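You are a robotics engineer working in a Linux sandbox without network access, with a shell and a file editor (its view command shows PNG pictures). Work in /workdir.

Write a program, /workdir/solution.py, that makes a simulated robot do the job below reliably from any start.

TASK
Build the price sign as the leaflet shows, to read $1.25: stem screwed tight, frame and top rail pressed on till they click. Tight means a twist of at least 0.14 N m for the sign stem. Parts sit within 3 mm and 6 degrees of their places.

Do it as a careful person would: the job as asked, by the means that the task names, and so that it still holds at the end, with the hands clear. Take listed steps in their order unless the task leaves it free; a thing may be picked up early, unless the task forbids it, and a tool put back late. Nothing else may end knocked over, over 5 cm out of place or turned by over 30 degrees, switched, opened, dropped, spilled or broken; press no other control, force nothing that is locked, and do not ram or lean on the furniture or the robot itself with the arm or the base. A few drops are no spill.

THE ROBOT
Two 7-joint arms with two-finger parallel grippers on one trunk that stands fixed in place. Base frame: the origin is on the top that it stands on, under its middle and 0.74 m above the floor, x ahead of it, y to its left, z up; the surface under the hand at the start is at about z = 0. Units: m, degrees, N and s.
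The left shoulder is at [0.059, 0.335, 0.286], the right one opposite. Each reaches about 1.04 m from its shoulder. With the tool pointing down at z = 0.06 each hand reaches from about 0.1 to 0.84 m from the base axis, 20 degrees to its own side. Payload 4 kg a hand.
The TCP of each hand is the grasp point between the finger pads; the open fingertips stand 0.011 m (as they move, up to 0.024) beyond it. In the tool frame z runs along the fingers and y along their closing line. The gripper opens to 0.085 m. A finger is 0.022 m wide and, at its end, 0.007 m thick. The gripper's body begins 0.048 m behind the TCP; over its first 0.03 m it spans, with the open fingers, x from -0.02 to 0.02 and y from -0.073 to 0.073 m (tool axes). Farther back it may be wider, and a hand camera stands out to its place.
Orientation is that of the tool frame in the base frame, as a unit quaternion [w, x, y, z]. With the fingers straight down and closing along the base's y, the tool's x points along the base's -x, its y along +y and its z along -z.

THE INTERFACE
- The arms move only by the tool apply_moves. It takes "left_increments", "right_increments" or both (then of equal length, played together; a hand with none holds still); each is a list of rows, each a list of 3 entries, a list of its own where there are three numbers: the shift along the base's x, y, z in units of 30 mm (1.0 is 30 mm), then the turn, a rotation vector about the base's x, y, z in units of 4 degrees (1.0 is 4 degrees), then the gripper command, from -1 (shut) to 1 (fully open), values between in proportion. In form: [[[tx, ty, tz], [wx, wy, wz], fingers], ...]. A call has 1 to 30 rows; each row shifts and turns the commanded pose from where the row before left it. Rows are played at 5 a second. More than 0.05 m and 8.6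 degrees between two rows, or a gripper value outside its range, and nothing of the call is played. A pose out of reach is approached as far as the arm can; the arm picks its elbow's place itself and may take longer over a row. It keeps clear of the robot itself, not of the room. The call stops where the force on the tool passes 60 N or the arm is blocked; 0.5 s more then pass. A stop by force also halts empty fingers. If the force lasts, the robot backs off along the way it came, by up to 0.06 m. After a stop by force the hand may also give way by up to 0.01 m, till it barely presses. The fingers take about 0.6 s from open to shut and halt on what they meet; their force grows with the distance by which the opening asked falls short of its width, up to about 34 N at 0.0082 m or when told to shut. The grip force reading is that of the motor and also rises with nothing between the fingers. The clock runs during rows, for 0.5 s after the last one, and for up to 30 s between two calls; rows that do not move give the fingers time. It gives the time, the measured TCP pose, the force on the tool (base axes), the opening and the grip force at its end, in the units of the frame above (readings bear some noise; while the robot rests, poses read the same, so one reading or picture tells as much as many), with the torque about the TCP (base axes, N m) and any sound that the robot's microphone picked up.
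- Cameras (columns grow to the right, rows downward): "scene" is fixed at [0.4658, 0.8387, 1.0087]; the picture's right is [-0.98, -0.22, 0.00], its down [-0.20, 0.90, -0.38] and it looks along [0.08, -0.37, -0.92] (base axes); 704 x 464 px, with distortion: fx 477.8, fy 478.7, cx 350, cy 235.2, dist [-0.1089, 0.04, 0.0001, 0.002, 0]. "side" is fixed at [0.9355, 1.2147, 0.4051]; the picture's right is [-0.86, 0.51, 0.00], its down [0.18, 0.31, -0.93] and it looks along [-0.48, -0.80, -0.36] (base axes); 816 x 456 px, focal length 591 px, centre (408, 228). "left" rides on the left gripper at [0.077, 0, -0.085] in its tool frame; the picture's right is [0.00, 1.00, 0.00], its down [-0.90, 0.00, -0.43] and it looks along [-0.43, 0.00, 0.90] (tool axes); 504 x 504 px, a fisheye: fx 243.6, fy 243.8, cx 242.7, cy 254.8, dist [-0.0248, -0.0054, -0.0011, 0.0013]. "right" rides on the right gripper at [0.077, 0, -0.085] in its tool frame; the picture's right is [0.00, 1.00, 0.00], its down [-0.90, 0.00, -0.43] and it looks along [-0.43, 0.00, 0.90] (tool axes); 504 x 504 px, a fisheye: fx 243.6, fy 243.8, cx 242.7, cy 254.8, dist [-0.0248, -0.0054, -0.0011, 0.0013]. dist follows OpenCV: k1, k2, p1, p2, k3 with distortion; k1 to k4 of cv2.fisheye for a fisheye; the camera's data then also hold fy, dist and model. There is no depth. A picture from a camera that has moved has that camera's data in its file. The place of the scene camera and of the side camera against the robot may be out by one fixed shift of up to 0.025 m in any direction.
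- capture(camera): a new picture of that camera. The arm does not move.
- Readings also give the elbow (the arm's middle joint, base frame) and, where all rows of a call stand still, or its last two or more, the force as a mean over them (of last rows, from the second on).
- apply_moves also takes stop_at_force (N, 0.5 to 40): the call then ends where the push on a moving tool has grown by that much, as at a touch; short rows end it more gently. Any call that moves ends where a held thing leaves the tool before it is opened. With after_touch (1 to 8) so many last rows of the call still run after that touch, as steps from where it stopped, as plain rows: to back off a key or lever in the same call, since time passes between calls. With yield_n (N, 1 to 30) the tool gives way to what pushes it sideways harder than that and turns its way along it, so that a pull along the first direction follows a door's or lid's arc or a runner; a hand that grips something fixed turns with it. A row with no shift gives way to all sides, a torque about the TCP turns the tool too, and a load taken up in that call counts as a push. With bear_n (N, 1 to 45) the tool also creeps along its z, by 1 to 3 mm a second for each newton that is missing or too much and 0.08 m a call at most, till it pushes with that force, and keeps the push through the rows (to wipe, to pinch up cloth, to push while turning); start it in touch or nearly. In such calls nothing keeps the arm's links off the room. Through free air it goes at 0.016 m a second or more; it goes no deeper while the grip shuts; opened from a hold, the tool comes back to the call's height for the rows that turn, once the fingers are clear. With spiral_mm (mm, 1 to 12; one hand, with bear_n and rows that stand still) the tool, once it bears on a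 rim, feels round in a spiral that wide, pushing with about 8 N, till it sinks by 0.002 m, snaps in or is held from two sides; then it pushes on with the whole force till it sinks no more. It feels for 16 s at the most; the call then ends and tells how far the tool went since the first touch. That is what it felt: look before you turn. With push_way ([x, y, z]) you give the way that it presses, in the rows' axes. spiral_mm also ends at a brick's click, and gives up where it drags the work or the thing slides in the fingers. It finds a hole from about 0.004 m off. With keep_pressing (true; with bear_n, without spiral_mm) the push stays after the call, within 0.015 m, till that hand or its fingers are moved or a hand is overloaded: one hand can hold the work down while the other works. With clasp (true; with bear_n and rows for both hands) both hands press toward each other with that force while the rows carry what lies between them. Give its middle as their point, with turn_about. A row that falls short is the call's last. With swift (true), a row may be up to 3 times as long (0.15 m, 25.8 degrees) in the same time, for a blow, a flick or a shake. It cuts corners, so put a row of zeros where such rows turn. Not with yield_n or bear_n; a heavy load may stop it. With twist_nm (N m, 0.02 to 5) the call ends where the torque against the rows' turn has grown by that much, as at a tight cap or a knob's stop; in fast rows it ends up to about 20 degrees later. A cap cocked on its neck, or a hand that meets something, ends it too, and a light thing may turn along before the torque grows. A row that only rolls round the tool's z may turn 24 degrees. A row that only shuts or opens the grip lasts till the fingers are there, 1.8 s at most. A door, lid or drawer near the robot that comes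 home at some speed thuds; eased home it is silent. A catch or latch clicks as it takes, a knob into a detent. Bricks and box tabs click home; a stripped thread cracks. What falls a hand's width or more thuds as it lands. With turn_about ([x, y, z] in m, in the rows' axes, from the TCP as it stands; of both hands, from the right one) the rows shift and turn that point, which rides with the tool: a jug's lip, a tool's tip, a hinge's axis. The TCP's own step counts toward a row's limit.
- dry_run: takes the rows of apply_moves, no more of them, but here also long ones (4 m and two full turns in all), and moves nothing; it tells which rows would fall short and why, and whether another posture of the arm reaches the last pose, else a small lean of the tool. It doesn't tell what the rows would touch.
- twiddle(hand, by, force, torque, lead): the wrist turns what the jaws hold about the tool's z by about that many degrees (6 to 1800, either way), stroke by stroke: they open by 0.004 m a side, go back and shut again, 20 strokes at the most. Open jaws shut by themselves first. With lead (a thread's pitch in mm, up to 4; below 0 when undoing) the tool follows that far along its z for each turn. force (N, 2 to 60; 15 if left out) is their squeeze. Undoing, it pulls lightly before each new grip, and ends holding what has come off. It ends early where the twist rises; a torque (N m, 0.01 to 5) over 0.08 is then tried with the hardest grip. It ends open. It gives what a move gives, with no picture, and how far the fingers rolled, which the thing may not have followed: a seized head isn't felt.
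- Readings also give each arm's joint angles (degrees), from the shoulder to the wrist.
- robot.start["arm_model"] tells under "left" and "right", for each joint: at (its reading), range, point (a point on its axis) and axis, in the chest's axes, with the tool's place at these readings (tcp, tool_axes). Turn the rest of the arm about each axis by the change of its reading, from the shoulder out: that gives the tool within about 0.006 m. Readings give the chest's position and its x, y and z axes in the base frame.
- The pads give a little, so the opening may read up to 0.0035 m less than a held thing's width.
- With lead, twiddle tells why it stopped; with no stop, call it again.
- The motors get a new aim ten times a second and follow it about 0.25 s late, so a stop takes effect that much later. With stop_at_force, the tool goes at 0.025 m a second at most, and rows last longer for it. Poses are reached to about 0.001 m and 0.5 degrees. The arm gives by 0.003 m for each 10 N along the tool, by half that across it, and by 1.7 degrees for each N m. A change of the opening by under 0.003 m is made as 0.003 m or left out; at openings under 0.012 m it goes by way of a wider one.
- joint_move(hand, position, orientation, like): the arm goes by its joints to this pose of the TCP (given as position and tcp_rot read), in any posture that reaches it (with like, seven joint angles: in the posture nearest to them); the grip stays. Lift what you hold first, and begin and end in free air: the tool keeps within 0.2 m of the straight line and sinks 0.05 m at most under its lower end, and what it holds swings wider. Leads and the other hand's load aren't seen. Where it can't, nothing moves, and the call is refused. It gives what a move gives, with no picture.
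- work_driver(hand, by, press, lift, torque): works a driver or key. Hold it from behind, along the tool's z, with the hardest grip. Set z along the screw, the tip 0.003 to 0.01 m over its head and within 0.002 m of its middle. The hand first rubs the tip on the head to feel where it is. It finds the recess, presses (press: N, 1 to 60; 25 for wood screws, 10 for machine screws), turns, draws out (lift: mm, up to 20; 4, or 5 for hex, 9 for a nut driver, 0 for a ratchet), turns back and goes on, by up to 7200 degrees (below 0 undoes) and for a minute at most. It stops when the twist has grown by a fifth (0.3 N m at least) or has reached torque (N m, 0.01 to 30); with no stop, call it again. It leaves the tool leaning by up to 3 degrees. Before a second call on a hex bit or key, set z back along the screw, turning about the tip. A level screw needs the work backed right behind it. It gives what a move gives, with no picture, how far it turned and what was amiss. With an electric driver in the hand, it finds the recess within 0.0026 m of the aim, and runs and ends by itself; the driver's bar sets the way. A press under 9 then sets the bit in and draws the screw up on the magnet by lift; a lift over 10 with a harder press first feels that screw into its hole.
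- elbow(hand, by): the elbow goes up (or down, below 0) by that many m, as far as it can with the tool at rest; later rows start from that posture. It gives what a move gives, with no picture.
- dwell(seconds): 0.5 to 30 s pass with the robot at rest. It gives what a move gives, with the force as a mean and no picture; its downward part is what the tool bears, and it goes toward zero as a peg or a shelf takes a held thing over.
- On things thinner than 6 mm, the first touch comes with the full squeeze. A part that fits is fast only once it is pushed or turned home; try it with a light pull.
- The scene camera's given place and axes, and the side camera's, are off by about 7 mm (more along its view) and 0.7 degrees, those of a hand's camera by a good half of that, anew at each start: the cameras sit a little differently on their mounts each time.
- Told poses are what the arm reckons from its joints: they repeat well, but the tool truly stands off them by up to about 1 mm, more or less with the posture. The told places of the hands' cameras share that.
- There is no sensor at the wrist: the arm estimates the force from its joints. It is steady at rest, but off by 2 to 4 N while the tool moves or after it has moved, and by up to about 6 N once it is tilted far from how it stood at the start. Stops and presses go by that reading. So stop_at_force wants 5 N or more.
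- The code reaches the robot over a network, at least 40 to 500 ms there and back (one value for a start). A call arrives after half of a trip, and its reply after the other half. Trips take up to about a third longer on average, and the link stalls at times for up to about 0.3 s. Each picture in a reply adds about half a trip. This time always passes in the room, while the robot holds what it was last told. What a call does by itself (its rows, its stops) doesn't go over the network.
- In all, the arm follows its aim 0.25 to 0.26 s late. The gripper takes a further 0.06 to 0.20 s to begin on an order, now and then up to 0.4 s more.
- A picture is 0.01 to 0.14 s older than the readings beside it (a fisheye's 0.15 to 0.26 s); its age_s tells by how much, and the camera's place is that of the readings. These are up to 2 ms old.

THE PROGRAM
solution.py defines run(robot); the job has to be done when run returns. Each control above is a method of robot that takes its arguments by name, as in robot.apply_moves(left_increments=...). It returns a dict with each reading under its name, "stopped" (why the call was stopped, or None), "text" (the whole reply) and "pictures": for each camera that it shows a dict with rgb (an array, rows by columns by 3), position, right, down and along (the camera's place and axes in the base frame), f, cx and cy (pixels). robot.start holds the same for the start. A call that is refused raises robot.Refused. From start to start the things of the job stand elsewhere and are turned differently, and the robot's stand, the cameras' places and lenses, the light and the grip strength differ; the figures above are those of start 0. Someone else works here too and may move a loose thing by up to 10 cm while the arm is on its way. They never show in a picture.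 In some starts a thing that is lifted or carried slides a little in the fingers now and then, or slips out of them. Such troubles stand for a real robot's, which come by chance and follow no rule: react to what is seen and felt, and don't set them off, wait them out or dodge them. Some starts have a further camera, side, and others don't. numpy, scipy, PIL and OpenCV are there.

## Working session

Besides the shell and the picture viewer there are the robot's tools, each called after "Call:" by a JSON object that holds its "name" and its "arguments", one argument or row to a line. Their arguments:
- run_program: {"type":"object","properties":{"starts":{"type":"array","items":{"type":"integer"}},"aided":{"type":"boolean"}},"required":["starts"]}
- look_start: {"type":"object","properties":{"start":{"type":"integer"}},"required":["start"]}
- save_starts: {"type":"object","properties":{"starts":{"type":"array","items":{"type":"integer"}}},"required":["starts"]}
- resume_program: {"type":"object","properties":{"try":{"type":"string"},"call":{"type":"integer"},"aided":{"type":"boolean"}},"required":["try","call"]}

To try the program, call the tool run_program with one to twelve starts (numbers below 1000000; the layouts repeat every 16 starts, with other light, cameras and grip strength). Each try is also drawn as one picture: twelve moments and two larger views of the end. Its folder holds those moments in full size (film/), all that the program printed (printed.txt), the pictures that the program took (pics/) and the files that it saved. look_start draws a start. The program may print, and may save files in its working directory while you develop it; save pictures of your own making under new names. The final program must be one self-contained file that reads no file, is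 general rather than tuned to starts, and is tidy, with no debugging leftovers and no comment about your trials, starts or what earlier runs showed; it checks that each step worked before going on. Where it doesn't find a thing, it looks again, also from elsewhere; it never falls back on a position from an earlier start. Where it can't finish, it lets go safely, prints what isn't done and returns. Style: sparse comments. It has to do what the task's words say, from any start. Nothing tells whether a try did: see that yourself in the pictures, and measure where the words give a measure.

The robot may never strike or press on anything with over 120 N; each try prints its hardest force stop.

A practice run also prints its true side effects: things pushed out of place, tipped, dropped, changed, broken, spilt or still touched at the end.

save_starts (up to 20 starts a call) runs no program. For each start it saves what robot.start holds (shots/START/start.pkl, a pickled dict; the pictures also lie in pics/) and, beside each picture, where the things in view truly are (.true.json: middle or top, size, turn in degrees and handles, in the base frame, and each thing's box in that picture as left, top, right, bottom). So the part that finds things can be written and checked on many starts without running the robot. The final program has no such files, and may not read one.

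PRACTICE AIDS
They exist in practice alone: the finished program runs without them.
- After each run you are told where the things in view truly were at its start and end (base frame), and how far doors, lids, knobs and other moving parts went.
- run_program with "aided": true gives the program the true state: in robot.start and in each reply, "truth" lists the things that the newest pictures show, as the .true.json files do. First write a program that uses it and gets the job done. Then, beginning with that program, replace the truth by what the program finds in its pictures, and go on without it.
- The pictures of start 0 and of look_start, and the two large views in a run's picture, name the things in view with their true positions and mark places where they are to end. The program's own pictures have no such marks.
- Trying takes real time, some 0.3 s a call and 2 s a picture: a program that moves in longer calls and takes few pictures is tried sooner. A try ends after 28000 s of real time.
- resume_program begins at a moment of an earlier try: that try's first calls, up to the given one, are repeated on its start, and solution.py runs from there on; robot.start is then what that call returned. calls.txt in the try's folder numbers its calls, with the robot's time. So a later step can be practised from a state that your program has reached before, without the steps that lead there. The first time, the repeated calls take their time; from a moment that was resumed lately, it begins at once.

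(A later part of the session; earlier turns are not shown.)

Call:
{"name": "run_program", "arguments": {
  "starts": [1,2,3,5,8,15],
  "aided": true
}}

```text
start 1: the program ran to its end; ended at 771 s after 329 calls; force stops 0; side effects: sign flash on the floor; picture: runs/018_start1/film.png
truly, at the start (base frame, m): sign foot middle [0.619, 0.431, 0.016], turned -151.0 degrees; sale flash middle [0.791, 0.645, 0.044], turned -145.0 degrees; dollar tile middle [0.399, 0.307, 0.038], turned -143.0 degrees; numeral one tile middle [0.498, 0.294, 0.038], turned -143.0 degrees; numeral two tile middle [0.441, 0.251, 0.038], turned -143.0 degrees; numeral five tile middle [0.415, 0.406, 0.038], turned -143.0 degrees; sign stem middle [0.696, 0.687, 0.012], turned 74.0 degrees; sign frame middle [0.802, 0.561, 0.059], turned -145.0 degrees; top rail middle [0.586, 0.705, 0.008], turned 25.0 degrees; numeral nine tile middle [0.357, 0.363, 0.038], turned -143.0 degrees; numeral seven tile middle [0.456, 0.35, 0.038], turned -143.0 degrees; orange t-shirt middle [0.089, 0.135, 0.035], its own corners (two of the hem, then the upper outer ends) [[0.007, 0.193, 0.002], [0.052, 0.114, 0.001], [0.088, 0.036, 0.001], [0.12, 0.222, 0.001]], the middle of its top edge [0.185, 0.094, 0.01], 22% lying open; numeral block middle [0.428, 0.328, 0.01], turned -143.0 degrees
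truly, at the end (base frame, m): sign foot middle [0.619, 0.43, 0.016], turned -151.0 degrees; sale flash middle [-0.331, 0.342, -0.738], turned -96.0 degrees; dollar tile middle [0.666, 0.478, 0.136], turned -135.0 degrees; numeral one tile middle [0.635, 0.446, 0.136], turned -135.0 degrees; numeral two tile middle [0.603, 0.414, 0.136], turned -135.0 degrees; numeral five tile middle [0.572, 0.382, 0.136], turned -135.0 degrees; sign stem middle [0.619, 0.43, 0.056], turned 102.0 degrees; sign frame middle [0.619, 0.43, 0.129], turned -135.0 degrees; top rail middle [0.619, 0.43, 0.185], turned 45.0 degrees; numeral nine tile middle [0.357, 0.363, 0.038], turned -143.0 degrees; numeral seven tile middle [0.456, 0.35, 0.038], turned -143.0 degrees; orange t-shirt middle [0.089, 0.135, 0.035], its own corners (two of the hem, then the upper outer ends) [[0.007, 0.193, 0.002], [0.052, 0.114, 0.001], [0.088, 0.036, 0.001], [0.12, 0.222, 0.001]], the middle of its top edge [0.185, 0.094, 0.01], 22% lying open; numeral block middle [0.427, 0.329, 0.01], turned -143.0 degrees
Trouble: the flash does not go in
Trouble: the flash slipped out of the fingers
Trouble: the flash is not to be seen
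Trouble: the flash is not to be seen
Trouble: the flash is not to be seen
Not done: put the flash in
REAL 1114 s, CPU 61 s, SIM 771 s

start 2: the program ran to its end; ended at 621 s after 208 calls; force stops 0; side effects: none; picture: runs/018_start2/film.png
truly, at the start (base frame, m): sign foot middle [0.449, 0.556, 0.016], turned 43.0 degrees; sale flash middle [0.754, 0.598, 0.044], turned -131.0 degrees; dollar tile middle [0.399, 0.304, 0.038], turned -137.0 degrees; numeral one tile middle [0.5, 0.303, 0.038], turned -137.0 degrees; numeral two tile middle [0.447, 0.254, 0.038], turned -137.0 degrees; numeral five tile middle [0.404, 0.405, 0.038], turned -137.0 degrees; sign stem middle [0.592, 0.644, 0.012], turned -117.0 degrees; sign frame middle [0.784, 0.518, 0.059], turned -131.0 degrees; top rail middle [0.58, 0.401, 0.008], turned -3.0 degrees; numeral seven tile middle [0.452, 0.354, 0.038], turned -137.0 degrees; numeral nine tile middle [0.351, 0.355, 0.038], turned -137.0 degrees; orange t-shirt middle [0.089, 0.135, 0.035], its own corners (two of the hem, then the upper outer ends) [[0.007, 0.193, 0.002], [0.052, 0.114, 0.001], [0.088, 0.036, 0.001], [0.12, 0.222, 0.001]], the middle of its top edge [0.185, 0.094, 0.01], 22% lying open; numeral block middle [0.426, 0.329, 0.01], turned -137.0 degrees; fitting block middle [0.754, 0.545, 0.01], turned -131.0 degrees
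truly, at the end (base frame, m): sign foot middle [0.448, 0.556, 0.016], turned 38.0 degrees; sale flash middle [0.753, 0.598, 0.044], turned -131.0 degrees; dollar tile middle [0.414, 0.469, 0.02], turned 170.0 degrees; numeral one tile middle [0.5, 0.303, 0.038], turned -137.0 degrees; numeral two tile middle [0.448, 0.254, 0.038], turned -137.0 degrees; numeral five tile middle [0.404, 0.405, 0.038], turned -137.0 degrees; sign stem middle [0.448, 0.556, 0.056], turned 135.0 degrees; sign frame middle [0.448, 0.556, 0.129], turned -135.0 degrees; top rail middle [0.58, 0.401, 0.008], turned -3.0 degrees; numeral nine tile middle [0.351, 0.355, 0.038], turned -137.0 degrees; numeral seven tile middle [0.452, 0.354, 0.038], turned -137.0 degrees; orange t-shirt middle [0.089, 0.135, 0.035], its own corners (two of the hem, then the upper outer ends) [[0.007, 0.193, 0.002], [0.052, 0.114, 0.001], [0.088, 0.036, 0.001], [0.12, 0.222, 0.001]], the middle of its top edge [0.185, 0.094, 0.01], 22% lying open; numeral block middle [0.426, 0.329, 0.01], turned -137.0 degrees
Trouble: the stem is not tight
Trouble: the tile $ slipped out of the fingers
Trouble: the tile $ can't be gripped where it is
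Trouble: the tile $ can't be gripped where it is
Trouble: the tile $ can't be gripped where it is
Trouble: the tile $ can't be gripped where it is
Not done: put tile $ in; put tile 1. in; put tile 2 in; put tile 5 in; press the rail on; put the flash in
REAL 862 s, CPU 43 s, SIM 620 s

start 3: the program ran to its end; ended at 622 s after 273 calls; force stops 0; side effects: none; picture: runs/018_start3/film.png
truly, at the start (base frame, m): sign foot middle [0.559, 0.481, 0.016], turned -34.0 degrees; sale flash middle [0.762, 0.647, 0.044], turned -159.0 degrees; dollar tile middle [0.405, 0.277, 0.038], turned -130.0 degrees; numeral one tile middle [0.505, 0.287, 0.038], turned -130.0 degrees; numeral two tile middle [0.458, 0.232, 0.038], turned -130.0 degrees; numeral five tile middle [0.398, 0.377, 0.038], turned -130.0 degrees; sign stem middle [0.584, 0.313, 0.012], turned -53.0 degrees; sign frame middle [0.752, 0.562, 0.059], turned -159.0 degrees; top rail middle [0.599, 0.687, 0.008], turned 35.0 degrees; numeral nine tile middle [0.352, 0.323, 0.038], turned -130.0 degrees; orange t-shirt middle [0.089, 0.135, 0.035], its own corners (two of the hem, then the upper outer ends) [[0.007, 0.193, 0.002], [0.052, 0.114, 0.001], [0.088, 0.036, 0.001], [0.12, 0.222, 0.001]], the middle of its top edge [0.185, 0.094, 0.01], 22% lying open; numeral block middle [0.428, 0.305, 0.01], turned -130.0 degrees; numeral seven tile middle [0.452, 0.332, 0.038], turned -130.0 degrees
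truly, at the end (base frame, m): sign foot middle [0.558, 0.481, 0.016], turned -34.0 degrees; sale flash middle [0.558, 0.481, 0.22], turned -135.0 degrees; dollar tile middle [0.605, 0.529, 0.136], turned -135.0 degrees; numeral one tile middle [0.573, 0.497, 0.136], turned -135.0 degrees; numeral two tile middle [0.542, 0.465, 0.136], turned -135.0 degrees; numeral five tile middle [0.51, 0.433, 0.136], turned -135.0 degrees; sign stem middle [0.558, 0.481, 0.056], turned 112.0 degrees; sign frame middle [0.558, 0.481, 0.129], turned -135.0 degrees; top rail middle [0.558, 0.481, 0.185], turned 45.0 degrees; orange t-shirt middle [0.089, 0.135, 0.035], its own corners (two of the hem, then the upper outer ends) [[0.007, 0.193, 0.002], [0.052, 0.114, 0.001], [0.088, 0.036, 0.001], [0.12, 0.222, 0.001]], the middle of its top edge [0.185, 0.094, 0.01], 22% lying open; numeral seven tile middle [0.451, 0.332, 0.038], turned -130.0 degrees; numeral nine tile middle [0.351, 0.323, 0.038], turned -130.0 degrees; numeral block middle [0.428, 0.305, 0.01], turned -130.0 degrees
The sign is built.
REAL 870 s, CPU 34 s, SIM 622 s

start 5: the program ran to its end; ended at 649 s after 233 calls; force stops 0; side effects: none; picture: runs/018_start5/film.png
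truly, at the start (base frame, m): sign foot middle [0.59, 0.445, 0.016], turned -64.0 degrees; sale flash middle [0.78, 0.645, 0.044], turned -159.0 degrees; dollar tile middle [0.364, 0.362, 0.038], turned -150.0 degrees; numeral one tile middle [0.461, 0.337, 0.038], turned -150.0 degrees; numeral two tile middle [0.398, 0.301, 0.038], turned -150.0 degrees; numeral five tile middle [0.391, 0.459, 0.038], turned -150.0 degrees; sign stem middle [0.505, 0.266, 0.012], turned -112.0 degrees; sign frame middle [0.769, 0.561, 0.059], turned -159.0 degrees; top rail middle [0.567, 0.65, 0.008], turned -107.0 degrees; numeral seven tile middle [0.426, 0.398, 0.038], turned -150.0 degrees; numeral nine tile middle [0.329, 0.423, 0.038], turned -150.0 degrees; numeral block middle [0.395, 0.38, 0.01], turned -150.0 degrees; orange t-shirt middle [0.089, 0.135, 0.035], its own corners (two of the hem, then the upper outer ends) [[0.007, 0.193, 0.002], [0.052, 0.114, 0.001], [0.088, 0.036, 0.001], [0.12, 0.222, 0.001]], the middle of its top edge [0.185, 0.094, 0.01], 22% lying open; fitting block middle [0.755, 0.598, 0.01], turned -159.0 degrees
truly, at the end (base frame, m): sign foot middle [0.59, 0.447, 0.016], turned -74.0 degrees; sale flash middle [0.78, 0.644, 0.044], turned -159.0 degrees; dollar tile middle [0.638, 0.494, 0.136], turned -136.0 degrees; numeral one tile middle [0.461, 0.337, 0.038], turned -151.0 degrees; numeral two tile middle [0.398, 0.301, 0.038], turned -150.0 degrees; numeral five tile middle [0.391, 0.459, 0.038], turned -150.0 degrees; sign stem middle [0.59, 0.447, 0.056], turned -121.0 degrees; sign frame middle [0.59, 0.447, 0.129], turned -135.0 degrees; top rail middle [0.567, 0.65, 0.008], turned -107.0 degrees; numeral nine tile middle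 [0.329, 0.423, 0.038], turned -150.0 degrees; numeral seven tile middle [0.426, 0.398, 0.038], turned -150.0 degrees; numeral block middle [0.395, 0.38, 0.01], turned -150.0 degrees; orange t-shirt middle [0.089, 0.135, 0.035], its own corners (two of the hem, then the upper outer ends) [[0.007, 0.193, 0.002], [0.052, 0.114, 0.001], [0.088, 0.036, 0.001], [0.12, 0.222, 0.001]], the middle of its top edge [0.185, 0.094, 0.01], 22% lying open
Trouble: the stem is not tight
Trouble: the tile 1. slipped out of the fingers
Trouble: the tile 1. can't be gripped where it is
Trouble: the tile 1. can't be gripped where it is
Trouble: the tile 1. can't be gripped where it is
Trouble: the tile 1. can't be gripped where it is
Not done: put tile 1. in; put tile 2 in; put tile 5 in; press the rail on; put the flash in
REAL 879 s, CPU 45 s, SIM 649 s

start 8: the program ran to its end; ended at 722 s after 279 calls; force stops 0; side effects: none; picture: runs/018_start8/film.png
truly, at the start (base frame, m): sign foot middle [0.496, 0.518, 0.016], turned -33.0 degrees; sale flash middle [0.711, 0.632, 0.044], turned -126.0 degrees; dollar tile middle [0.359, 0.357, 0.038], turned -132.0 degrees; numeral one tile middle [0.459, 0.365, 0.038], turned -132.0 degrees; numeral two tile middle [0.411, 0.311, 0.038], turned -132.0 degrees; numeral five tile middle [0.354, 0.458, 0.038], turned -132.0 degrees; sign stem middle [0.591, 0.69, 0.012], turned -131.0 degrees; sign frame middle [0.749, 0.556, 0.059], turned -126.0 degrees; top rail middle [0.66, 0.674, 0.011], turned -135.0 degrees; numeral seven tile middle [0.406, 0.411, 0.038], turned -132.0 degrees; numeral nine tile middle [0.306, 0.404, 0.038], turned -132.0 degrees; numeral block middle [0.383, 0.384, 0.01], turned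 -132.0 degrees; orange t-shirt middle [0.089, 0.135, 0.035], its own corners (two of the hem, then the upper outer ends) [[0.007, 0.193, 0.002], [0.052, 0.114, 0.001], [0.088, 0.036, 0.001], [0.12, 0.222, 0.001]], the middle of its top edge [0.185, 0.094, 0.01], 22% lying open; leaflet middle [0.716, 0.276, 0.133], turned -142.0 degrees; fitting block middle [0.716, 0.579, 0.01], turned -126.0 degrees
truly, at the end (base frame, m): sign foot middle [0.496, 0.518, 0.016], turned -35.0 degrees; sale flash middle [0.496, 0.518, 0.22], turned -135.0 degrees; dollar tile middle [0.543, 0.566, 0.136], turned -135.0 degrees; numeral one tile middle [0.512, 0.534, 0.136], turned -135.0 degrees; numeral two tile middle [0.48, 0.503, 0.136], turned -135.0 degrees; numeral five tile middle [0.449, 0.471, 0.136], turned -135.0 degrees; sign stem middle [0.496, 0.518, 0.056], turned 142.0 degrees; sign frame middle [0.496, 0.518, 0.129], turned -135.0 degrees; top rail middle [0.496, 0.518, 0.185], turned -135.0 degrees; numeral seven tile middle [0.406, 0.411, 0.038], turned -132.0 degrees; numeral nine tile middle [0.306, 0.404, 0.038], turned -132.0 degrees; numeral block middle [0.382, 0.384, 0.01], turned -132.0 degrees; orange t-shirt middle [0.089, 0.135, 0.035], its own corners (two of the hem, then the upper outer ends) [[0.007, 0.193, 0.002], [0.052, 0.114, 0.001], [0.088, 0.036, 0.001], [0.12, 0.222, 0.001]], the middle of its top edge [0.185, 0.094, 0.01], 22% lying open; fitting block middle [0.716, 0.579, 0.01], turned -126.0 degrees
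The sign is built.
REAL 1046 s, CPU 74 s, SIM 722 s

start 15: the program ran to its end; ended at 1451 s after 626 calls; force stops 0; side effects: none; picture: runs/018_start15/film.png
truly, at the start (base frame, m): sign foot middle [0.592, 0.521, 0.016], turned -143.0 degrees; sale flash middle [0.73, 0.752, 0.044], turned -119.0 degrees; dollar tile middle [0.502, 0.33, 0.038], turned -142.0 degrees; numeral one tile middle [0.602, 0.32, 0.038], turned -142.0 degrees; numeral two tile middle [0.545, 0.275, 0.038], turned -142.0 degrees; numeral five tile middle [0.515, 0.43, 0.038], turned -142.0 degrees; sign stem middle [0.375, 0.417, 0.012], turned -35.0 degrees; sign frame middle [0.777, 0.681, 0.059], turned -119.0 degrees; top rail middle [0.482, 0.583, 0.008], turned 46.0 degrees; numeral nine tile middle [0.458, 0.385, 0.038], turned -142.0 degrees; numeral seven tile middle [0.558, 0.375, 0.038], turned -142.0 degrees; orange t-shirt middle [0.125, 0.17, 0.035], its own corners (two of the hem, then the upper outer ends) [[0.042, 0.229, 0.002], [0.087, 0.149, 0.001], [0.123, 0.071, 0.001], [0.155, 0.258, 0.001]], the middle of its top edge [0.22, 0.129, 0.01], 22% lying open; numeral block middle [0.53, 0.352, 0.01], turned -142.0 degrees
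truly, at the end (base frame, m): sign foot middle [0.589, 0.521, 0.016], turned -142.0 degrees; sale flash middle [0.722, 0.483, 0.037], turned -135.0 degrees; dollar tile middle [0.636, 0.568, 0.136], turned -135.0 degrees; numeral one tile middle [0.604, 0.536, 0.136], turned -135.0 degrees; numeral two tile middle [0.572, 0.504, 0.136], turned -135.0 degrees; numeral five tile middle [0.541, 0.472, 0.136], turned -135.0 degrees; sign stem middle [0.589, 0.521, 0.056], turned -97.0 degrees; sign frame middle [0.589, 0.521, 0.129], turned -135.0 degrees; top rail middle [0.589, 0.521, 0.185], turned 45.0 degrees; numeral nine tile middle [0.458, 0.385, 0.038], turned -142.0 degrees; orange t-shirt middle [0.125, 0.17, 0.035], its own corners (two of the hem, then the upper outer ends) [[0.042, 0.229, 0.002], [0.087, 0.149, 0.001], [0.123, 0.071, 0.001], [0.155, 0.258, 0.001]], the middle of its top edge [0.22, 0.129, 0.01], 22% lying open; numeral seven tile middle [0.558, 0.375, 0.038], turned -142.0 degrees; numeral block middle [0.53, 0.353, 0.01], turned -142.0 degrees
Trouble: the fingers missed the stem
Trouble: the tile $ does not go in
Trouble: the left arm did not reach its aim
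Trouble: the tile $ does not go in
Trouble: the flash does not go in
Trouble: the flash does not go in
Trouble: the flash does not go in
Trouble: the flash does not go in
Trouble: the flash does not go in
Not done: put the flash in
REAL 2297 s, CPU 66 s, SIM 1451 s
```

```bash
cd /workdir/runs; for s in 3 8; do echo == $s; grep -v 'candidate\|follow\|read\|located\|attitude' 018_start$s/notes.txt | cut -c1-125; done
```

```text
== 3
#25 grip stem: 24.00 0.51 0.91 0.42 0.07 -0.05 -0.02
#29 hold stem: 0.69 0.00 0.74 -0.51 -0.21 -0.00 0.00 ERR -0.8 1.5 0.4 y-75.1
#46 grip stem: 23.60 0.30 -0.80 0.08 0.23 0.18 -0.04
#52 hold stem: 0.79 0.00 1.98 0.05 -0.18 0.00 -0.00 ERR -1.6 -0.1 -0.4 y26.6
#55 hold stem: 0.79 0.00 2.18 0.08 0.26 0.00 0.00 ERR -1.5 -0.2 -0.2 y-38.0
#57 aim stem: 0.24 0.09 0.07 0.06 0.01 -0.09
#58 felt stem: 0.06 -0.30 5.42 -0.12 0.01 -0.02
#59 spiralled stem: 1.88 -1.63 -0.39 0.21 -0.05 -1.73
#65 adjust stem: 0.75 -0.10 0.00 0.84 0.00 0.22 0.00 ERR -1.3 -1.3 0.8 y-77.9
#72 twiddle stem: None 720.00
#73 twiddle stem: the twist at the wrist rose to the torque asked for 685.00
#74 twiddle stem: the twist at the wrist rose to the torque asked for 2.00
#79 twist stem: 0.24
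#81 snags frame: 0 ERR -0.9 0.4 -0.0 y0.1
#84 adjust frame: 0.92 0.13 -0.17 0.00 0.25 -0.00 -0.03 ERR -0.8 -0.1 -0.0 y0.0
#90 grip frame: 12.00 -0.50 0.61 1.18 0.02 -0.02 -0.09
#94 hold frame: 0.87 2.17 -0.00 1.01 -0.00 -0.80 0.00 ERR 0.4 1.3 0.3 y-0.4
#97 hold frame: 0.85 0.02 -0.00 0.01 -0.00 -0.02 -0.00 ERR -0.6 -0.2 1.5 y0.1
#99 aim frame: 0.38 0.09 -0.54 0.25 -0.22 -0.09
#100 felt frame: 0.03 0.31 17.86 0.25 -0.22 -0.09
#101 spiralled frame: 2.91 -0.20 2.25 0.06 -0.39 0.03
#104 press frame: snap 141.40
#109 adjust frame: 0.93 0.00 -0.00 0.19 -0.00 -0.01 0.00 ERR -0.4 -2.0 0.5 y-0.1
#111 adjust tile $: 0.89 0.06 0.04 0.00 0.01 -0.00 0.00 ERR -0.9 -0.4 -0.0 y-0.5
#117 grip tile $: 4.00 0.25 0.01 0.69 -0.15 -0.20 0.01
#121 hold tile $: 0.80 0.32 -0.00 2.17 -0.00 -1.19 -0.00 ERR 0.2 1.0 0.4 y0.1
#124 hold tile $: 0.82 0.08 -0.00 0.01 0.00 -0.25 -0.00 ERR 0.6 0.8 1.9 y-0.4
#126 aim tile $: 0.25 0.89 0.68 0.25 -0.35 0.32
#127 felt tile $: 0.62 -0.30 2.79 0.01 -0.00 -0.34
#133 adjust tile $: 0.65 -0.30 -0.00 -0.52 0.00 -0.15 -0.00 ERR 0.1 -1.2 -0.2 y-0.1
#135 adjust tile 1.: 0.85 0.12 0.04 0.00 -0.06 -0.00 -0.00 ERR -0.5 -0.7 -0.0 y-0.4
#141 grip tile 1.: 4.00 -0.35 -0.35 1.69 0.09 -0.06 0.11
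#145 hold tile 1.: 0.91 0.87 -0.00 0.89 -0.00 -0.85 0.00 ERR -0.6 1.6 -0.0 y-0.1
#148 hold tile 1.: 0.89 -0.15 -0.00 0.50 0.00 -0.03 0.00 ERR -0.7 0.4 0.7 y-0.1
#150 aim tile 1.: 0.10 -0.52 0.10 -0.12 0.09 -0.06
#151 felt tile 1.: 0.50 -0.09 1.80 -0.05 -0.06 -0.06
#157 adjust tile 1.: 0.74 -0.44 0.00 0.24 -0.00 0.15 0.00 ERR 0.2 -1.5 0.5 y-0.1
#159 adjust tile 2: 0.90 0.11 0.06 0.00 -0.36 -0.00 -0.02 ERR -1.1 -0.7 -0.0 y-0.4
#165 grip tile 2: 4.00 -0.48 -0.07 0.69 0.20 -0.12 0.09
#169 hold tile 2: 0.91 0.41 -0.00 1.02 -0.00 -0.50 0.00 ERR -0.8 1.2 0.3 y-0.0
#172 hold tile 2: 0.91 0.10 0.00 -0.02 -0.00 -0.10 0.00 ERR -0.6 0.7 1.0 y-0.0
#174 aim tile 2: 0.05 -0.29 -0.40 0.34 -0.25 0.08
#176 felt tile 2: 0.53 -0.44 1.30 -0.12 -0.18 0.08
#182 adjust tile 2: 0.82 0.04 0.00 0.53 -0.00 -0.86 -0.00 ERR 0.2 -1.6 0.8 y-0.0
#184 adjust tile 5: 0.88 -0.02 0.02 0.00 -0.09 -0.00 0.00 ERR -0.8 -1.3 -0.0 y-0.5
#190 grip tile 5: 4.00 0.56 0.66 1.41 -0.06 0.08 -0.07
#194 hold tile 5: 0.65 0.33 -0.00 1.58 0.00 -0.75 0.00 ERR -0.2 1.0 -0.5 y-0.2
#197 hold tile 5: 0.63 0.33 -0.00 -0.46 -0.00 -0.36 -0.00 ERR -0.2 1.1 1.8 y-0.2
#199 aim tile 5: 0.78 0.21 0.31 0.07 -0.15 -0.08
#200 felt tile 5: -0.27 0.30 1.11 -0.07 -0.21 -0.10
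#206 adjust tile 5: 0.62 -0.70 0.00 1.39 0.00 0.28 0.00 ERR 0.1 -1.5 1.7 y-0.0
#216 grip rail: 22.00 0.11 1.30 -0.37 0.04 0.25 -0.05
#220 hold rail: 0.90 0.11 -1.11 -0.00 -0.00 -0.00 -0.64 ERR -0.1 -0.8 0.9 y0.0
#223 hold rail: 0.91 0.03 -0.11 0.00 0.00 0.00 -0.04 ERR 0.4 -1.3 0.4 y-1.1
#225 aim rail: -0.28 0.79 0.15 0.11 0.04 0.08
#226 felt rail: 0.21 0.29 -1.37 -0.27 -0.24 -0.18
#232 adjust rail: 0.59 -0.28 0.00 -3.37 0.00 -0.06 0.00 ERR 0.0 -1.1 -0.6 y-0.1
#237 touch rail: 0.52 0.55 3.53 -0.11 -0.04 -0.06
#239 press rail: snap 0.52 0.41 4.73 -0.26 0.02 -0.06
#241 press rail: None 0.52 0.27 4.73 -0.32 -0.13 -0.06
#243 press rail: None 0.45 0.62 4.73 -0.15 0.06 -0.06
#247 adjust rail: 0.89 0.09 -0.00 -0.35 -0.00 -0.11 -0.00 ERR 0.3 -1.9 -1.0 y-0.1
#249 adjust flash: 0.88 0.01 0.07 0.00 0.13 -0.00 -0.02 ERR -0.8 0.7 -0.5 y0.0
#255 grip flash: 2.70 0.03 -0.52 0.81 -0.13 0.02 0.03
#259 hold flash: 0.95 1.00 -0.00 0.85 -0.00 -0.52 -0.00 ERR 0.8 1.9 -0.1 y-0.3
#262 hold flash: 0.95 0.29 0.00 0.47 0.00 -0.25 0.00 ERR -0.1 0.7 1.2 y0.2
#264 aim flash: 0.12 -0.32 0.26 -0.07 0.13 -0.11
#265 felt flash: 1.00 -0.57 1.79 0.02 -0.30 -0.07
#271 adjust flash: 0.85 -0.20 -0.00 -0.29 0.00 0.05 0.00 ERR 0.9 -2.0 -0.5 y-0.1
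== 8
#23 grip stem: 24.00 -0.44 -0.36 0.32 -0.10 -0.19 0.05
#27 hold stem: 0.59 0.00 -0.18 2.47 -1.30 -0.00 0.00 ERR 1.2 1.6 0.2 y-88.2
#43 grip stem: 23.60 0.33 1.00 0.10 -0.10 -0.25 0.22
#47 hold stem: 0.67 0.00 2.31 0.63 -0.85 -0.00 -0.00 ERR 1.0 0.9 -0.9 y62.9
#50 hold stem: 0.50 -0.00 -1.14 -3.82 1.47 0.00 0.00 ERR 0.1 -0.0 -0.1 y-51.1
#52 aim stem: -0.23 -0.02 -0.17 -0.32 -0.13 0.15
#53 felt stem: -0.61 -0.41 2.12 0.01 0.13 0.19
#59 adjust stem: 0.67 -0.09 -0.00 -0.40 -0.00 0.15 -0.00 ERR 1.3 0.7 -0.4 y78.1
#65 twiddle stem: None 720.00
#66 twiddle stem: the twist at the wrist rose to the torque asked for 682.00
#67 twiddle stem: the twist at the wrist rose to the torque asked for 2.00
#72 twist stem: 0.41
#74 snags frame: 0 ERR 0.8 0.2 -0.0 y0.1
#76 adjust frame: 0.83 0.82 0.18 -0.00 0.88 0.00 -0.00 ERR 0.0 -0.9 -0.0 y0.1
#82 grip frame: 12.00 0.57 -0.56 0.26 -0.17 0.11 0.08
#86 hold frame: 0.88 0.97 -0.00 0.39 0.00 0.05 0.00 ERR 0.6 0.0 0.2 y0.1
#89 hold frame: 0.92 0.04 -0.00 0.02 -0.00 -0.05 0.00 ERR -0.5 -0.7 0.1 y0.1
#91 aim frame: 0.67 0.62 -0.72 0.03 -0.06 -0.00
#92 felt frame: 0.04 -0.01 17.38 0.03 -0.06 -0.00
#93 spiralled frame: 2.52 0.19 1.78 0.01 -0.07 -0.15
#96 press frame: snap 142.60
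#101 adjust frame: 0.95 0.03 -0.00 -0.97 0.00 -0.02 0.00 ERR 1.4 -0.1 -0.7 y-0.1
#103 adjust tile $: 0.80 0.07 0.17 -0.00 -0.45 -0.00 -0.00 ERR 0.4 0.7 -0.0 y0.4
#111 grip tile $: 4.00 0.08 0.78 0.98 0.37 -0.14 0.08
#115 hold tile $: 0.87 0.27 0.00 1.13 0.00 -1.27 -0.00 ERR 1.2 1.0 0.0 y0.2
#118 hold tile $: 0.81 0.81 0.00 -0.00 -0.00 -1.01 0.00 ERR 1.6 0.4 0.9 y0.1
#120 aim tile $: 0.95 0.38 0.44 0.24 -0.38 0.04
#121 felt tile $: 1.16 -0.14 6.84 -0.19 -0.21 0.01
#128 adjust tile $: 0.87 -0.38 0.00 -1.26 0.00 0.01 -0.00 ERR 2.1 -0.7 -1.0 y0.0
#130 adjust tile 1.: 0.86 -0.14 -0.04 0.00 0.21 -0.00 -0.01 ERR 0.9 -0.2 -0.0 y0.3
#136 grip tile 1.: 4.00 0.08 0.29 -0.01 -0.20 -0.19 -0.08
#142 meet tile 1.: 0.79 -1.11 0.01 -1.72 -0.00 -0.10 -0.00 ERR -0.6 1.4 1.3 y-0.4
#147 meet tile 1.: 0.93 -1.64 -0.07 -0.34 0.01 0.48 0.00 ERR 0.6 -0.3 0.0 y-1.0
#150 hold tile 1.: 0.93 0.62 -0.00 0.65 0.00 -0.78 -0.00 ERR 1.6 0.8 0.3 y0.1
#153 hold tile 1.: 0.93 0.02 -0.00 0.36 0.00 -0.36 0.00 ERR 1.2 0.1 0.1 y0.2
#155 aim tile 1.: -1.07 -0.02 0.22 0.02 0.28 0.07
#156 felt tile 1.: 0.47 0.86 1.51 0.16 -0.27 0.06
#162 adjust tile 1.: 0.85 0.03 0.00 -1.51 0.00 -0.13 -0.00 ERR 0.8 -0.9 -1.2 y-0.2
#164 adjust tile 2: 0.89 0.15 -0.01 -0.00 0.06 0.00 0.00 ERR 0.8 -0.3 -0.0 y0.3
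#170 grip tile 2: 4.00 -1.18 0.15 0.59 -0.05 -0.30 -0.03
#174 hold tile 2: 0.92 0.68 -0.00 -0.36 -0.00 -0.51 0.00 ERR 0.9 0.9 -0.3 y0.0
#177 hold tile 2: 0.90 0.03 0.00 0.02 0.00 -0.00 0.00 ERR 0.3 -0.0 -0.7 y0.0
#179 aim tile 2: 0.46 -0.29 -0.22 0.33 0.28 0.00
#180 felt tile 2: -0.09 0.15 -0.33 -0.17 -0.02 0.00
#186 adjust tile 2: 0.75 -0.20 0.00 0.05 -0.00 -0.04 -0.00 ERR 1.9 -0.6 0.3 y-0.0
#188 adjust tile 5: 0.87 -0.04 0.07 0.00 -0.14 -0.00 -0.03 ERR 0.9 0.2 -0.0 y0.3
#194 grip tile 5: 4.00 0.96 -0.35 0.79 -0.19 -0.15 0.03
#198 hold tile 5: 0.61 0.75 -0.00 -0.71 0.00 -0.92 -0.00 ERR 1.1 0.8 0.3 y0.1
#201 hold tile 5: 0.71 -1.65 0.00 0.62 0.00 1.03 -0.00 ERR 0.8 0.0 -0.3 y0.1
#203 aim tile 5: -0.21 -0.30 0.29 -0.26 0.24 0.15
#204 felt tile 5: -0.39 0.79 -0.11 0.11 0.21 -0.42
#210 adjust tile 5: 0.76 0.29 0.00 0.97 0.00 0.52 -0.00 ERR 0.5 -0.5 1.3 y-0.1
#220 grip rail: 16.00 -0.49 0.74 0.97 -0.14 0.01 -0.04
#224 hold rail: 0.91 -0.07 -0.00 -1.26 0.00 0.03 -0.00 ERR 0.7 0.3 0.7 y0.1
#227 hold rail: 0.91 -0.01 0.00 -0.23 -0.00 -0.26 0.00 ERR 0.5 0.2 -1.1 y-0.3
#229 aim rail: -0.06 -0.56 -0.02 0.05 0.09 -0.25
#230 felt rail: -0.75 -0.45 0.56 0.06 0.19 0.01
#237 adjust rail: 0.68 0.29 0.00 -4.13 0.00 -0.31 0.00 ERR 1.7 -1.0 -1.3 y0.1
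#243 touch rail: -0.01 -0.13 3.43 0.17 0.19 -0.07
#245 press rail: snap -0.15 0.15 4.63 0.19 0.45 0.08
#247 press rail: None -0.08 0.22 4.63 -0.18 0.42 0.08
#249 press rail: None 0.13 0.43 4.63 0.08 0.41 0.08
#253 adjust rail: 0.81 0.17 0.00 -0.84 -0.00 -0.11 0.00 ERR 2.5 0.1 -1.5 y-0.2
#255 adjust flash: 0.88 0.30 0.14 -0.00 1.07 0.00 -0.01 ERR 0.4 0.3 -0.5 y0.2
#261 grip flash: 2.80 0.26 -0.57 1.11 0.14 0.16 -0.12
#265 hold flash: 0.94 -0.93 -0.00 1.28 0.00 0.93 -0.00 ERR 1.2 1.6 0.9 y-0.3
#268 hold flash: 0.92 -0.92 -0.00 0.94 0.00 0.75 0.00 ERR 2.3 0.9 2.1 y0.2
#270 aim flash: 0.44 -0.23 -0.26 0.04 0.12 -0.02
#271 felt flash: -0.93 0.68 3.59 -0.07 -0.20 0.11
#277 adjust flash: 0.85 -0.22 0.00 -0.78 -0.00 0.18 -0.00 ERR 1.8 -0.0 -1.0 y0.0
```

```bash
cd /workdir/runs && for s in 1; do echo == $s; grep -v 'candidate\|located\|attitude' 018_start$s/notes.txt | awk '/grip flash/{p=1} p' | cut -c1-125 | head -40; done; grep -h 'twist \|twiddle\|press\|touch' 018_start{1,2,5,15}/notes.txt | cut -c1-110
```

```text
== 1
#260 grip flash: 2.80 0.45 -0.32 1.32 -0.11 -0.16 0.17
#264 hold flash: 0.91 -0.71 0.00 2.94 -0.00 1.45 0.00 ERR -0.5 0.3 0.1 y-0.0
#264 follow foot: 0.97 -2.50 1.67 0.00 0.00 0.00 0.21 ERR -0.7 0.5 0.0 y-48.5
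#267 hold flash: 0.86 -2.92 -0.00 2.09 0.00 2.32 0.00 ERR -0.0 0.3 3.0 y-0.0
#267 follow foot: 0.96 -0.01 0.20 0.00 0.00 0.00 0.03 ERR -0.6 0.7 0.0 y-48.4
#269 aim flash: -0.31 -0.09 0.62 0.06 0.01 0.33
#270 felt flash: -0.17 0.05 16.62 0.06 0.01 0.33
#271 spiralled flash: -4.26 -0.21 6.69 1.27 -0.37 0.22
#273 hold flash: 0.86 -2.25 0.00 1.85 -0.00 1.89 0.00 ERR 1.0 2.0 4.7 y0.4
#273 follow foot: 0.98 -0.42 0.08 0.00 0.00 0.00 0.03 ERR -1.0 0.9 0.0 y-48.4
#276 hold flash: 0.85 -1.76 -0.00 1.00 0.00 1.34 0.00 ERR 1.3 3.0 6.6 y0.4
#276 follow foot: 0.96 0.63 -0.60 0.00 0.00 0.00 0.07 ERR -0.6 0.2 0.0 y-48.3
#280 aim flash: -0.82 -0.85 2.74 0.04 -0.04 0.01
#281 felt flash: -1.05 -0.73 18.93 0.14 -0.08 -0.01
#283 spiralled flash: -2.43 -0.51 18.35 -0.29 -0.67 -0.36
#285 TROUBLE foot: the flash does not go in ERR -0.6 0.2 0.0 y-48.3
#290 TROUBLE foot: the flash slipped out of the fingers ERR -0.6 0.2 0.0 y-48.3
#301 TROUBLE foot: the flash is not to be seen ERR -2.0 -0.9 0.0 y-48.3
#306 UNWIND foot: -164.80 -42.00 -120.60 62.40 -22.80 75.20 2.70 ERR -2.0 -0.9 0.0 y-48.3
#314 TROUBLE foot: the flash is not to be seen ERR -1.9 -0.5 0.0 y-48.2
#317 UNWIND foot: -121.00 -26.20 -106.00 85.40 -9.80 82.60 -3.00 ERR -1.9 -0.5 0.0 y-48.2
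#327 TROUBLE foot: the flash is not to be seen ERR -1.9 -0.5 0.0 y-48.2
#70 twiddle stem: None 720.00
#71 twiddle stem: the twist at the wrist rose to the torque asked for 683.00
#72 twiddle stem: the twist at the wrist rose to the torque asked for 2.00
#77 twist stem: 0.53
#103 press frame: snap 141.30
#240 touch rail: 0.99 1.17 3.81 0.16 0.01 0.26
#242 press rail: snap 0.64 1.31 4.96 -0.19 0.24 0.33
#244 press rail: None 0.64 1.45 4.96 0.02 0.34 0.31
#246 press rail: None 0.71 1.38 4.98 -0.03 0.19 0.19
#46 twiddle stem: None 720.00
#47 twiddle stem: the twist at the wrist rose to the torque asked for 684.00
#48 twiddle stem: the twist at the wrist rose to the torque asked for 2.00
#53 twist stem: 0.17
#71 twiddle stem: the twist at the wrist rose to the torque asked for 1.00
#76 twist stem: 0.41
#100 press frame: snap 144.40
#50 twiddle stem: None 720.00
#51 twiddle stem: the twist at the wrist rose to the torque asked for 684.00
#52 twiddle stem: the twist at the wrist rose to the torque asked for 2.00
#57 twist stem: 0.02
#76 twiddle stem: the twist at the wrist rose to the torque asked for 1.00
#81 twist stem: 0.28
#105 press frame: snap 142.40
#98 twiddle stem: None 720.00
#99 twiddle stem: the twist at the wrist rose to the torque asked for 683.00
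#100 twiddle stem: the twist at the wrist rose to the torque asked for 2.00
#105 twist stem: 0.38
#129 press frame: snap 142.40
#438 touch rail: -0.93 -0.04 4.08 -0.15 -0.01 0.01
#440 press rail: snap -0.79 0.52 4.91 -0.21 0.46 0.01
#442 press rail: None -0.66 0.66 5.04 -0.21 0.46 0.01
#444 press rail: None -0.39 0.66 5.09 -0.16 0.35 -0.10
```

```bash
cd /workdir/runs && grep -v 'candidate\|located' 018_start15/notes.txt | awk 'NR<16 || /#(13[0-9]|1[4-9][0-9]|2[0-6][0-9]) /' | grep -v 'read tile' | cut -c1-120 | head -100; grep -v 'candidate\|located' 018_start15/notes.txt | awk '/grip flash/{p=1} p' | cut -c1-120 | head -14
```

```text
#13 follow numeral block: 0.95 0.01 0.43 0.00 0.00 0.00 -0.10 ERR -0.6 -0.4 -0.5 y0.1
#17 attitude stem: 0.55 0.78 0.25 0.33 ERR 0.5 -0.5 24.0 y84.1
#17 follow stem: 0.69 -0.06 0.00 0.17 0.00 -0.36 -0.00 ERR -0.7 -1.0 0.0 y0.5
#20 follow stem: 0.54 -1.64 0.00 -1.58 0.00 1.47 0.00 ERR -1.6 0.5 0.0 y-0.9
#23 grip stem: 24.00 -0.02 -1.10 -0.00 0.14 -0.05 0.20
#28 hold stem: 0.75 0.00 1.29 1.23 0.36 -0.00 0.00 ERR -0.5 -1.6 -0.4 y84.2
#40 attitude stem: 0.71 0.55 0.13 0.17 ERR 4.2 1.1 24.0 y-0.0
#40 follow stem: 0.70 -0.05 0.00 -0.58 0.00 -0.04 0.00 ERR -0.7 -1.4 0.0 y-89.8
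#43 follow stem: 0.92 -0.48 0.00 -0.93 0.00 0.38 -0.00 ERR -0.7 -2.3 0.0 y89.8
#135 follow foot: 0.96 1.99 -1.28 0.00 0.00 0.00 -0.96 ERR 0.8 -1.8 0.0 y-46.8
#135 adjust frame: 0.94 0.09 0.00 0.48 0.00 -0.06 -0.00 ERR 0.8 -1.9 0.8 y-0.1
#137 follow numeral block: 0.96 -0.26 -0.02 0.00 0.00 0.00 -0.08 ERR -0.3 -0.3 -0.5 y0.1
#137 adjust tile $: 0.91 0.06 0.00 0.00 0.23 0.00 -0.01 ERR -0.7 -0.4 -0.0 y0.1
#140 follow numeral block: 0.94 0.06 -0.44 0.00 0.00 0.00 0.06 ERR -0.6 0.0 -0.5 y0.1
#143 grip tile $: 4.10 0.43 -0.36 1.19 -0.10 -0.11 0.07
#147 hold tile $: 0.88 -0.63 0.00 2.63 0.00 -1.36 -0.00 ERR -0.9 -0.3 0.5 y0.1
#147 follow foot: 0.92 -2.05 0.89 0.00 0.00 0.00 0.04 ERR -1.0 -0.6 0.0 y-46.7
#150 hold tile $: 0.85 -0.11 -0.00 1.37 -0.00 -0.81 0.00 ERR 0.5 0.0 2.5 y0.1
#150 follow foot: 0.90 0.24 0.12 0.00 0.00 0.00 0.07 ERR -0.8 -0.5 0.0 y-46.7
#152 aim tile $: -0.77 0.55 0.46 0.24 0.06 0.00
#153 felt tile $: -0.34 0.03 8.35 0.09 0.00 0.00
#155 hold tile $: 0.86 -0.51 -0.00 1.27 -0.00 -0.20 -0.00 ERR 0.5 0.1 4.5 y0.1
#155 follow foot: 0.92 -0.19 0.05 0.00 0.00 0.00 -0.05 ERR -0.9 -0.4 0.0 y-46.7
#158 hold tile $: 0.82 -0.13 0.00 0.90 -0.00 0.33 0.00 ERR 1.5 1.5 6.0 y0.2
#158 follow foot: 0.85 0.02 -0.01 0.00 0.00 0.00 0.03 ERR -0.9 -0.5 0.0 y-46.7
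#160 aim tile $: -0.94 1.17 0.40 -0.08 -0.30 0.03
#161 felt tile $: -1.10 0.61 12.63 -0.01 0.17 0.03
#163 hold tile $: 0.85 -0.48 -0.00 1.05 0.00 0.46 -0.00 ERR 1.0 0.8 6.2 y0.2
#163 follow foot: 0.91 0.15 0.04 0.00 0.00 0.00 0.02 ERR -0.8 -0.4 0.0 y-46.7
#166 hold tile $: 0.83 -0.47 0.00 1.55 -0.00 0.83 -0.00 ERR 1.1 1.7 6.6 y0.2
#166 follow foot: 0.91 -0.16 -0.05 0.00 0.00 0.00 0.01 ERR -0.9 -0.5 0.0 y-46.6
#168 aim tile $: -0.01 -0.01 1.25 0.09 0.18 0.00
#169 felt tile $: -1.41 -0.57 9.16 -0.08 0.37 0.00
#171 hold tile $: 0.83 -0.20 -0.00 0.17 -0.00 0.69 -0.00 ERR 1.3 1.0 8.8 y0.2
#171 follow foot: 0.91 -0.14 -0.11 0.00 0.00 0.00 0.07 ERR -0.1 -0.5 0.0 y-46.6
#174 hold tile $: 0.82 -0.39 -0.00 1.20 -0.00 0.38 0.00 ERR 1.4 1.0 9.1 y0.2
#174 follow foot: 0.84 0.12 0.12 -0.00 0.00 0.00 0.02 ERR 0.0 -0.4 0.0 y-46.6
#176 aim tile $: -2.24 0.13 0.35 -0.05 -0.31 0.01
#177 felt tile $: -1.68 0.28 10.15 -0.05 -0.31 0.01
#179 hold tile $: 0.85 -0.21 -0.00 0.31 -0.00 0.08 -0.00 ERR 2.0 1.5 10.2 y0.2
#179 follow foot: 0.89 -0.23 -0.01 0.00 0.00 0.00 -0.01 ERR -0.2 -0.4 0.0 y-46.6
#182 hold tile $: 0.84 -0.07 0.00 0.42 -0.00 0.20 -0.00 ERR 2.1 1.3 10.3 y0.2
#182 follow foot: 0.85 0.09 -0.00 0.00 0.00 0.00 0.02 ERR -0.1 -0.4 0.0 y-46.5
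#184 aim tile $: -1.91 -0.84 -1.20 0.04 0.18 0.00
#185 felt tile $: -1.85 -0.89 11.01 0.13 0.40 0.05
#186 TROUBLE foot: the tile $ does not go in ERR -0.1 -0.4 0.0 y-46.5
#199 hold tile $: 0.81 -0.10 0.00 0.15 -0.00 0.26 -0.00 ERR 1.6 1.7 10.2 y-0.0
#199 follow foot: 0.87 0.02 0.68 0.00 0.00 0.00 -0.02 ERR -0.8 0.4 0.0 y-46.8
#202 hold tile $: 0.82 -0.16 -0.00 1.01 -0.00 0.08 0.00 ERR 2.2 1.7 10.8 y-0.1
#202 follow foot: 0.84 0.44 0.00 -0.00 0.00 0.00 0.11 ERR -0.3 0.3 0.0 y-46.7
#207 aim tile $: -2.07 -0.60 -0.66 -0.14 0.09 0.02
#208 felt tile $: -1.96 0.50 12.04 -0.10 0.20 0.17
#211 hold tile $: 0.80 -0.86 0.00 -0.32 -0.00 0.76 -0.00 ERR 2.2 2.1 12.5 y0.3
#211 follow foot: 0.91 -0.21 -0.05 0.00 0.00 0.00 -0.05 ERR -0.5 0.3 0.0 y-46.7
#214 hold tile $: 0.82 -0.14 -0.00 -0.20 -0.00 0.61 0.00 ERR 2.0 1.6 11.8 y-0.2
#214 follow foot: 0.85 -0.16 -0.33 0.00 0.00 0.00 0.01 ERR -0.7 -0.0 0.0 y-46.7
#218 aim tile $: -4.32 1.14 3.89 0.28 0.67 0.10
#219 felt tile $: -5.30 0.82 52.60 0.25 0.93 0.31
#222 hold tile $: 0.74 4.26 -0.00 1.58 0.00 -4.23 0.00 ERR 3.2 3.5 10.0 y0.4
#222 follow foot: 0.91 0.35 0.30 -0.00 0.00 0.00 -0.07 ERR -0.4 0.2 0.0 y-46.8
#225 hold tile $: 0.80 1.35 0.00 1.71 -0.00 -2.21 0.00 ERR 1.5 1.3 10.9 y-0.0
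#225 follow foot: 0.91 -0.03 -0.24 0.00 0.00 0.00 0.06 ERR -0.4 0.0 0.0 y-46.7
#231 TROUBLE foot: the left arm did not reach its aim ERR -0.4 0.0 0.0 y-46.7
#244 hold tile $: 0.64 1.93 0.00 -0.40 -0.00 -3.10 0.00 ERR 2.4 2.6 11.4 y0.5
#244 follow foot: 0.91 -0.63 0.64 -0.00 0.00 0.00 -0.41 ERR -0.7 0.2 0.0 y-46.7
#247 hold tile $: 0.69 2.32 0.00 1.16 -0.00 -3.04 -0.00 ERR 2.1 2.2 11.5 y0.0
#247 follow foot: 0.99 0.20 -0.09 0.00 0.00 0.00 0.02 ERR -0.6 0.0 0.0 y-46.7
#253 aim tile $: -1.35 -0.69 -1.74 -0.15 0.20 0.28
#254 felt tile $: -2.21 -0.28 45.98 0.17 0.43 -0.00
#256 hold tile $: 0.78 1.02 0.00 -0.82 -0.00 -1.23 -0.00 ERR 0.7 1.2 12.8 y-0.0
#256 follow foot: 1.00 -0.16 0.32 0.00 0.00 0.00 0.00 ERR -0.7 0.4 0.0 y-46.7
#259 hold tile $: 0.73 -0.12 0.00 0.10 0.00 -0.10 -0.00 ERR 0.7 0.3 11.8 y-0.1
#259 follow foot: 1.00 -0.03 -0.23 0.00 0.00 0.00 -0.00 ERR -0.7 0.2 0.0 y-46.7
#261 aim tile $: -1.15 0.88 0.24 -0.22 0.26 -0.03
#262 felt tile $: -1.12 1.02 14.83 0.21 0.08 0.04
#264 hold tile $: 0.85 0.84 -0.00 -0.67 -0.00 -1.57 -0.00 ERR 0.7 0.4 12.1 y0.1
#264 follow foot: 0.96 0.04 -0.02 0.00 0.00 0.00 -0.02 ERR -0.7 0.1 0.0 y-46.7
#267 hold tile $: 0.74 -0.72 -0.00 0.23 -0.00 1.08 -0.00 ERR 0.9 0.8 11.2 y0.1
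#267 follow foot: 0.88 0.20 -0.19 0.00 0.00 0.00 -0.03 ERR -0.5 -0.1 0.0 y-46.8
#456 grip flash: 2.70 0.18 0.61 0.55 0.28 -0.12 -0.04
#460 hold flash: 0.83 -1.02 0.00 4.45 0.00 1.63 0.00 ERR -0.5 0.2 -0.4 y-0.4
#460 follow foot: 0.98 -1.83 1.85 -0.00 0.00 0.00 0.16 ERR -0.0 0.3 0.0 y-46.7
#463 hold flash: 0.87 -0.01 -0.00 1.69 0.00 0.14 -0.00 ERR -0.4 0.2 4.0 y0.1
#463 follow foot: 1.00 -0.40 0.10 0.00 0.00 0.00 -0.06 ERR -0.4 0.5 0.0 y-46.8
#465 aim flash: 0.02 -0.36 0.16 -0.11 0.12 -0.32
#466 felt flash: -0.28 0.80 6.46 -0.01 0.13 0.18
#468 spiralled flash: -0.97 1.05 6.59 -0.20 -0.38 0.91
#471 hold flash: 0.85 0.14 0.00 0.78 0.00 -0.01 -0.00 ERR -0.1 -0.2 5.7 y0.1
#471 follow foot: 0.99 0.33 0.16 0.00 0.00 0.00 0.14 ERR -0.0 0.6 0.0 y-46.7
#474 hold flash: 0.88 0.20 0.00 0.45 -0.00 -0.33 -0.00 ERR -1.1 -0.4 6.7 y0.2
#474 follow foot: 1.00 0.02 0.05 0.00 0.00 0.00 -0.06 ERR -0.0 0.6 0.0 y-46.7
#476 aim flash: 0.21 -0.45 -0.47 0.15 0.07 -0.30
#477 felt flash: 0.14 -0.50 7.63 0.20 0.07 -0.05
```

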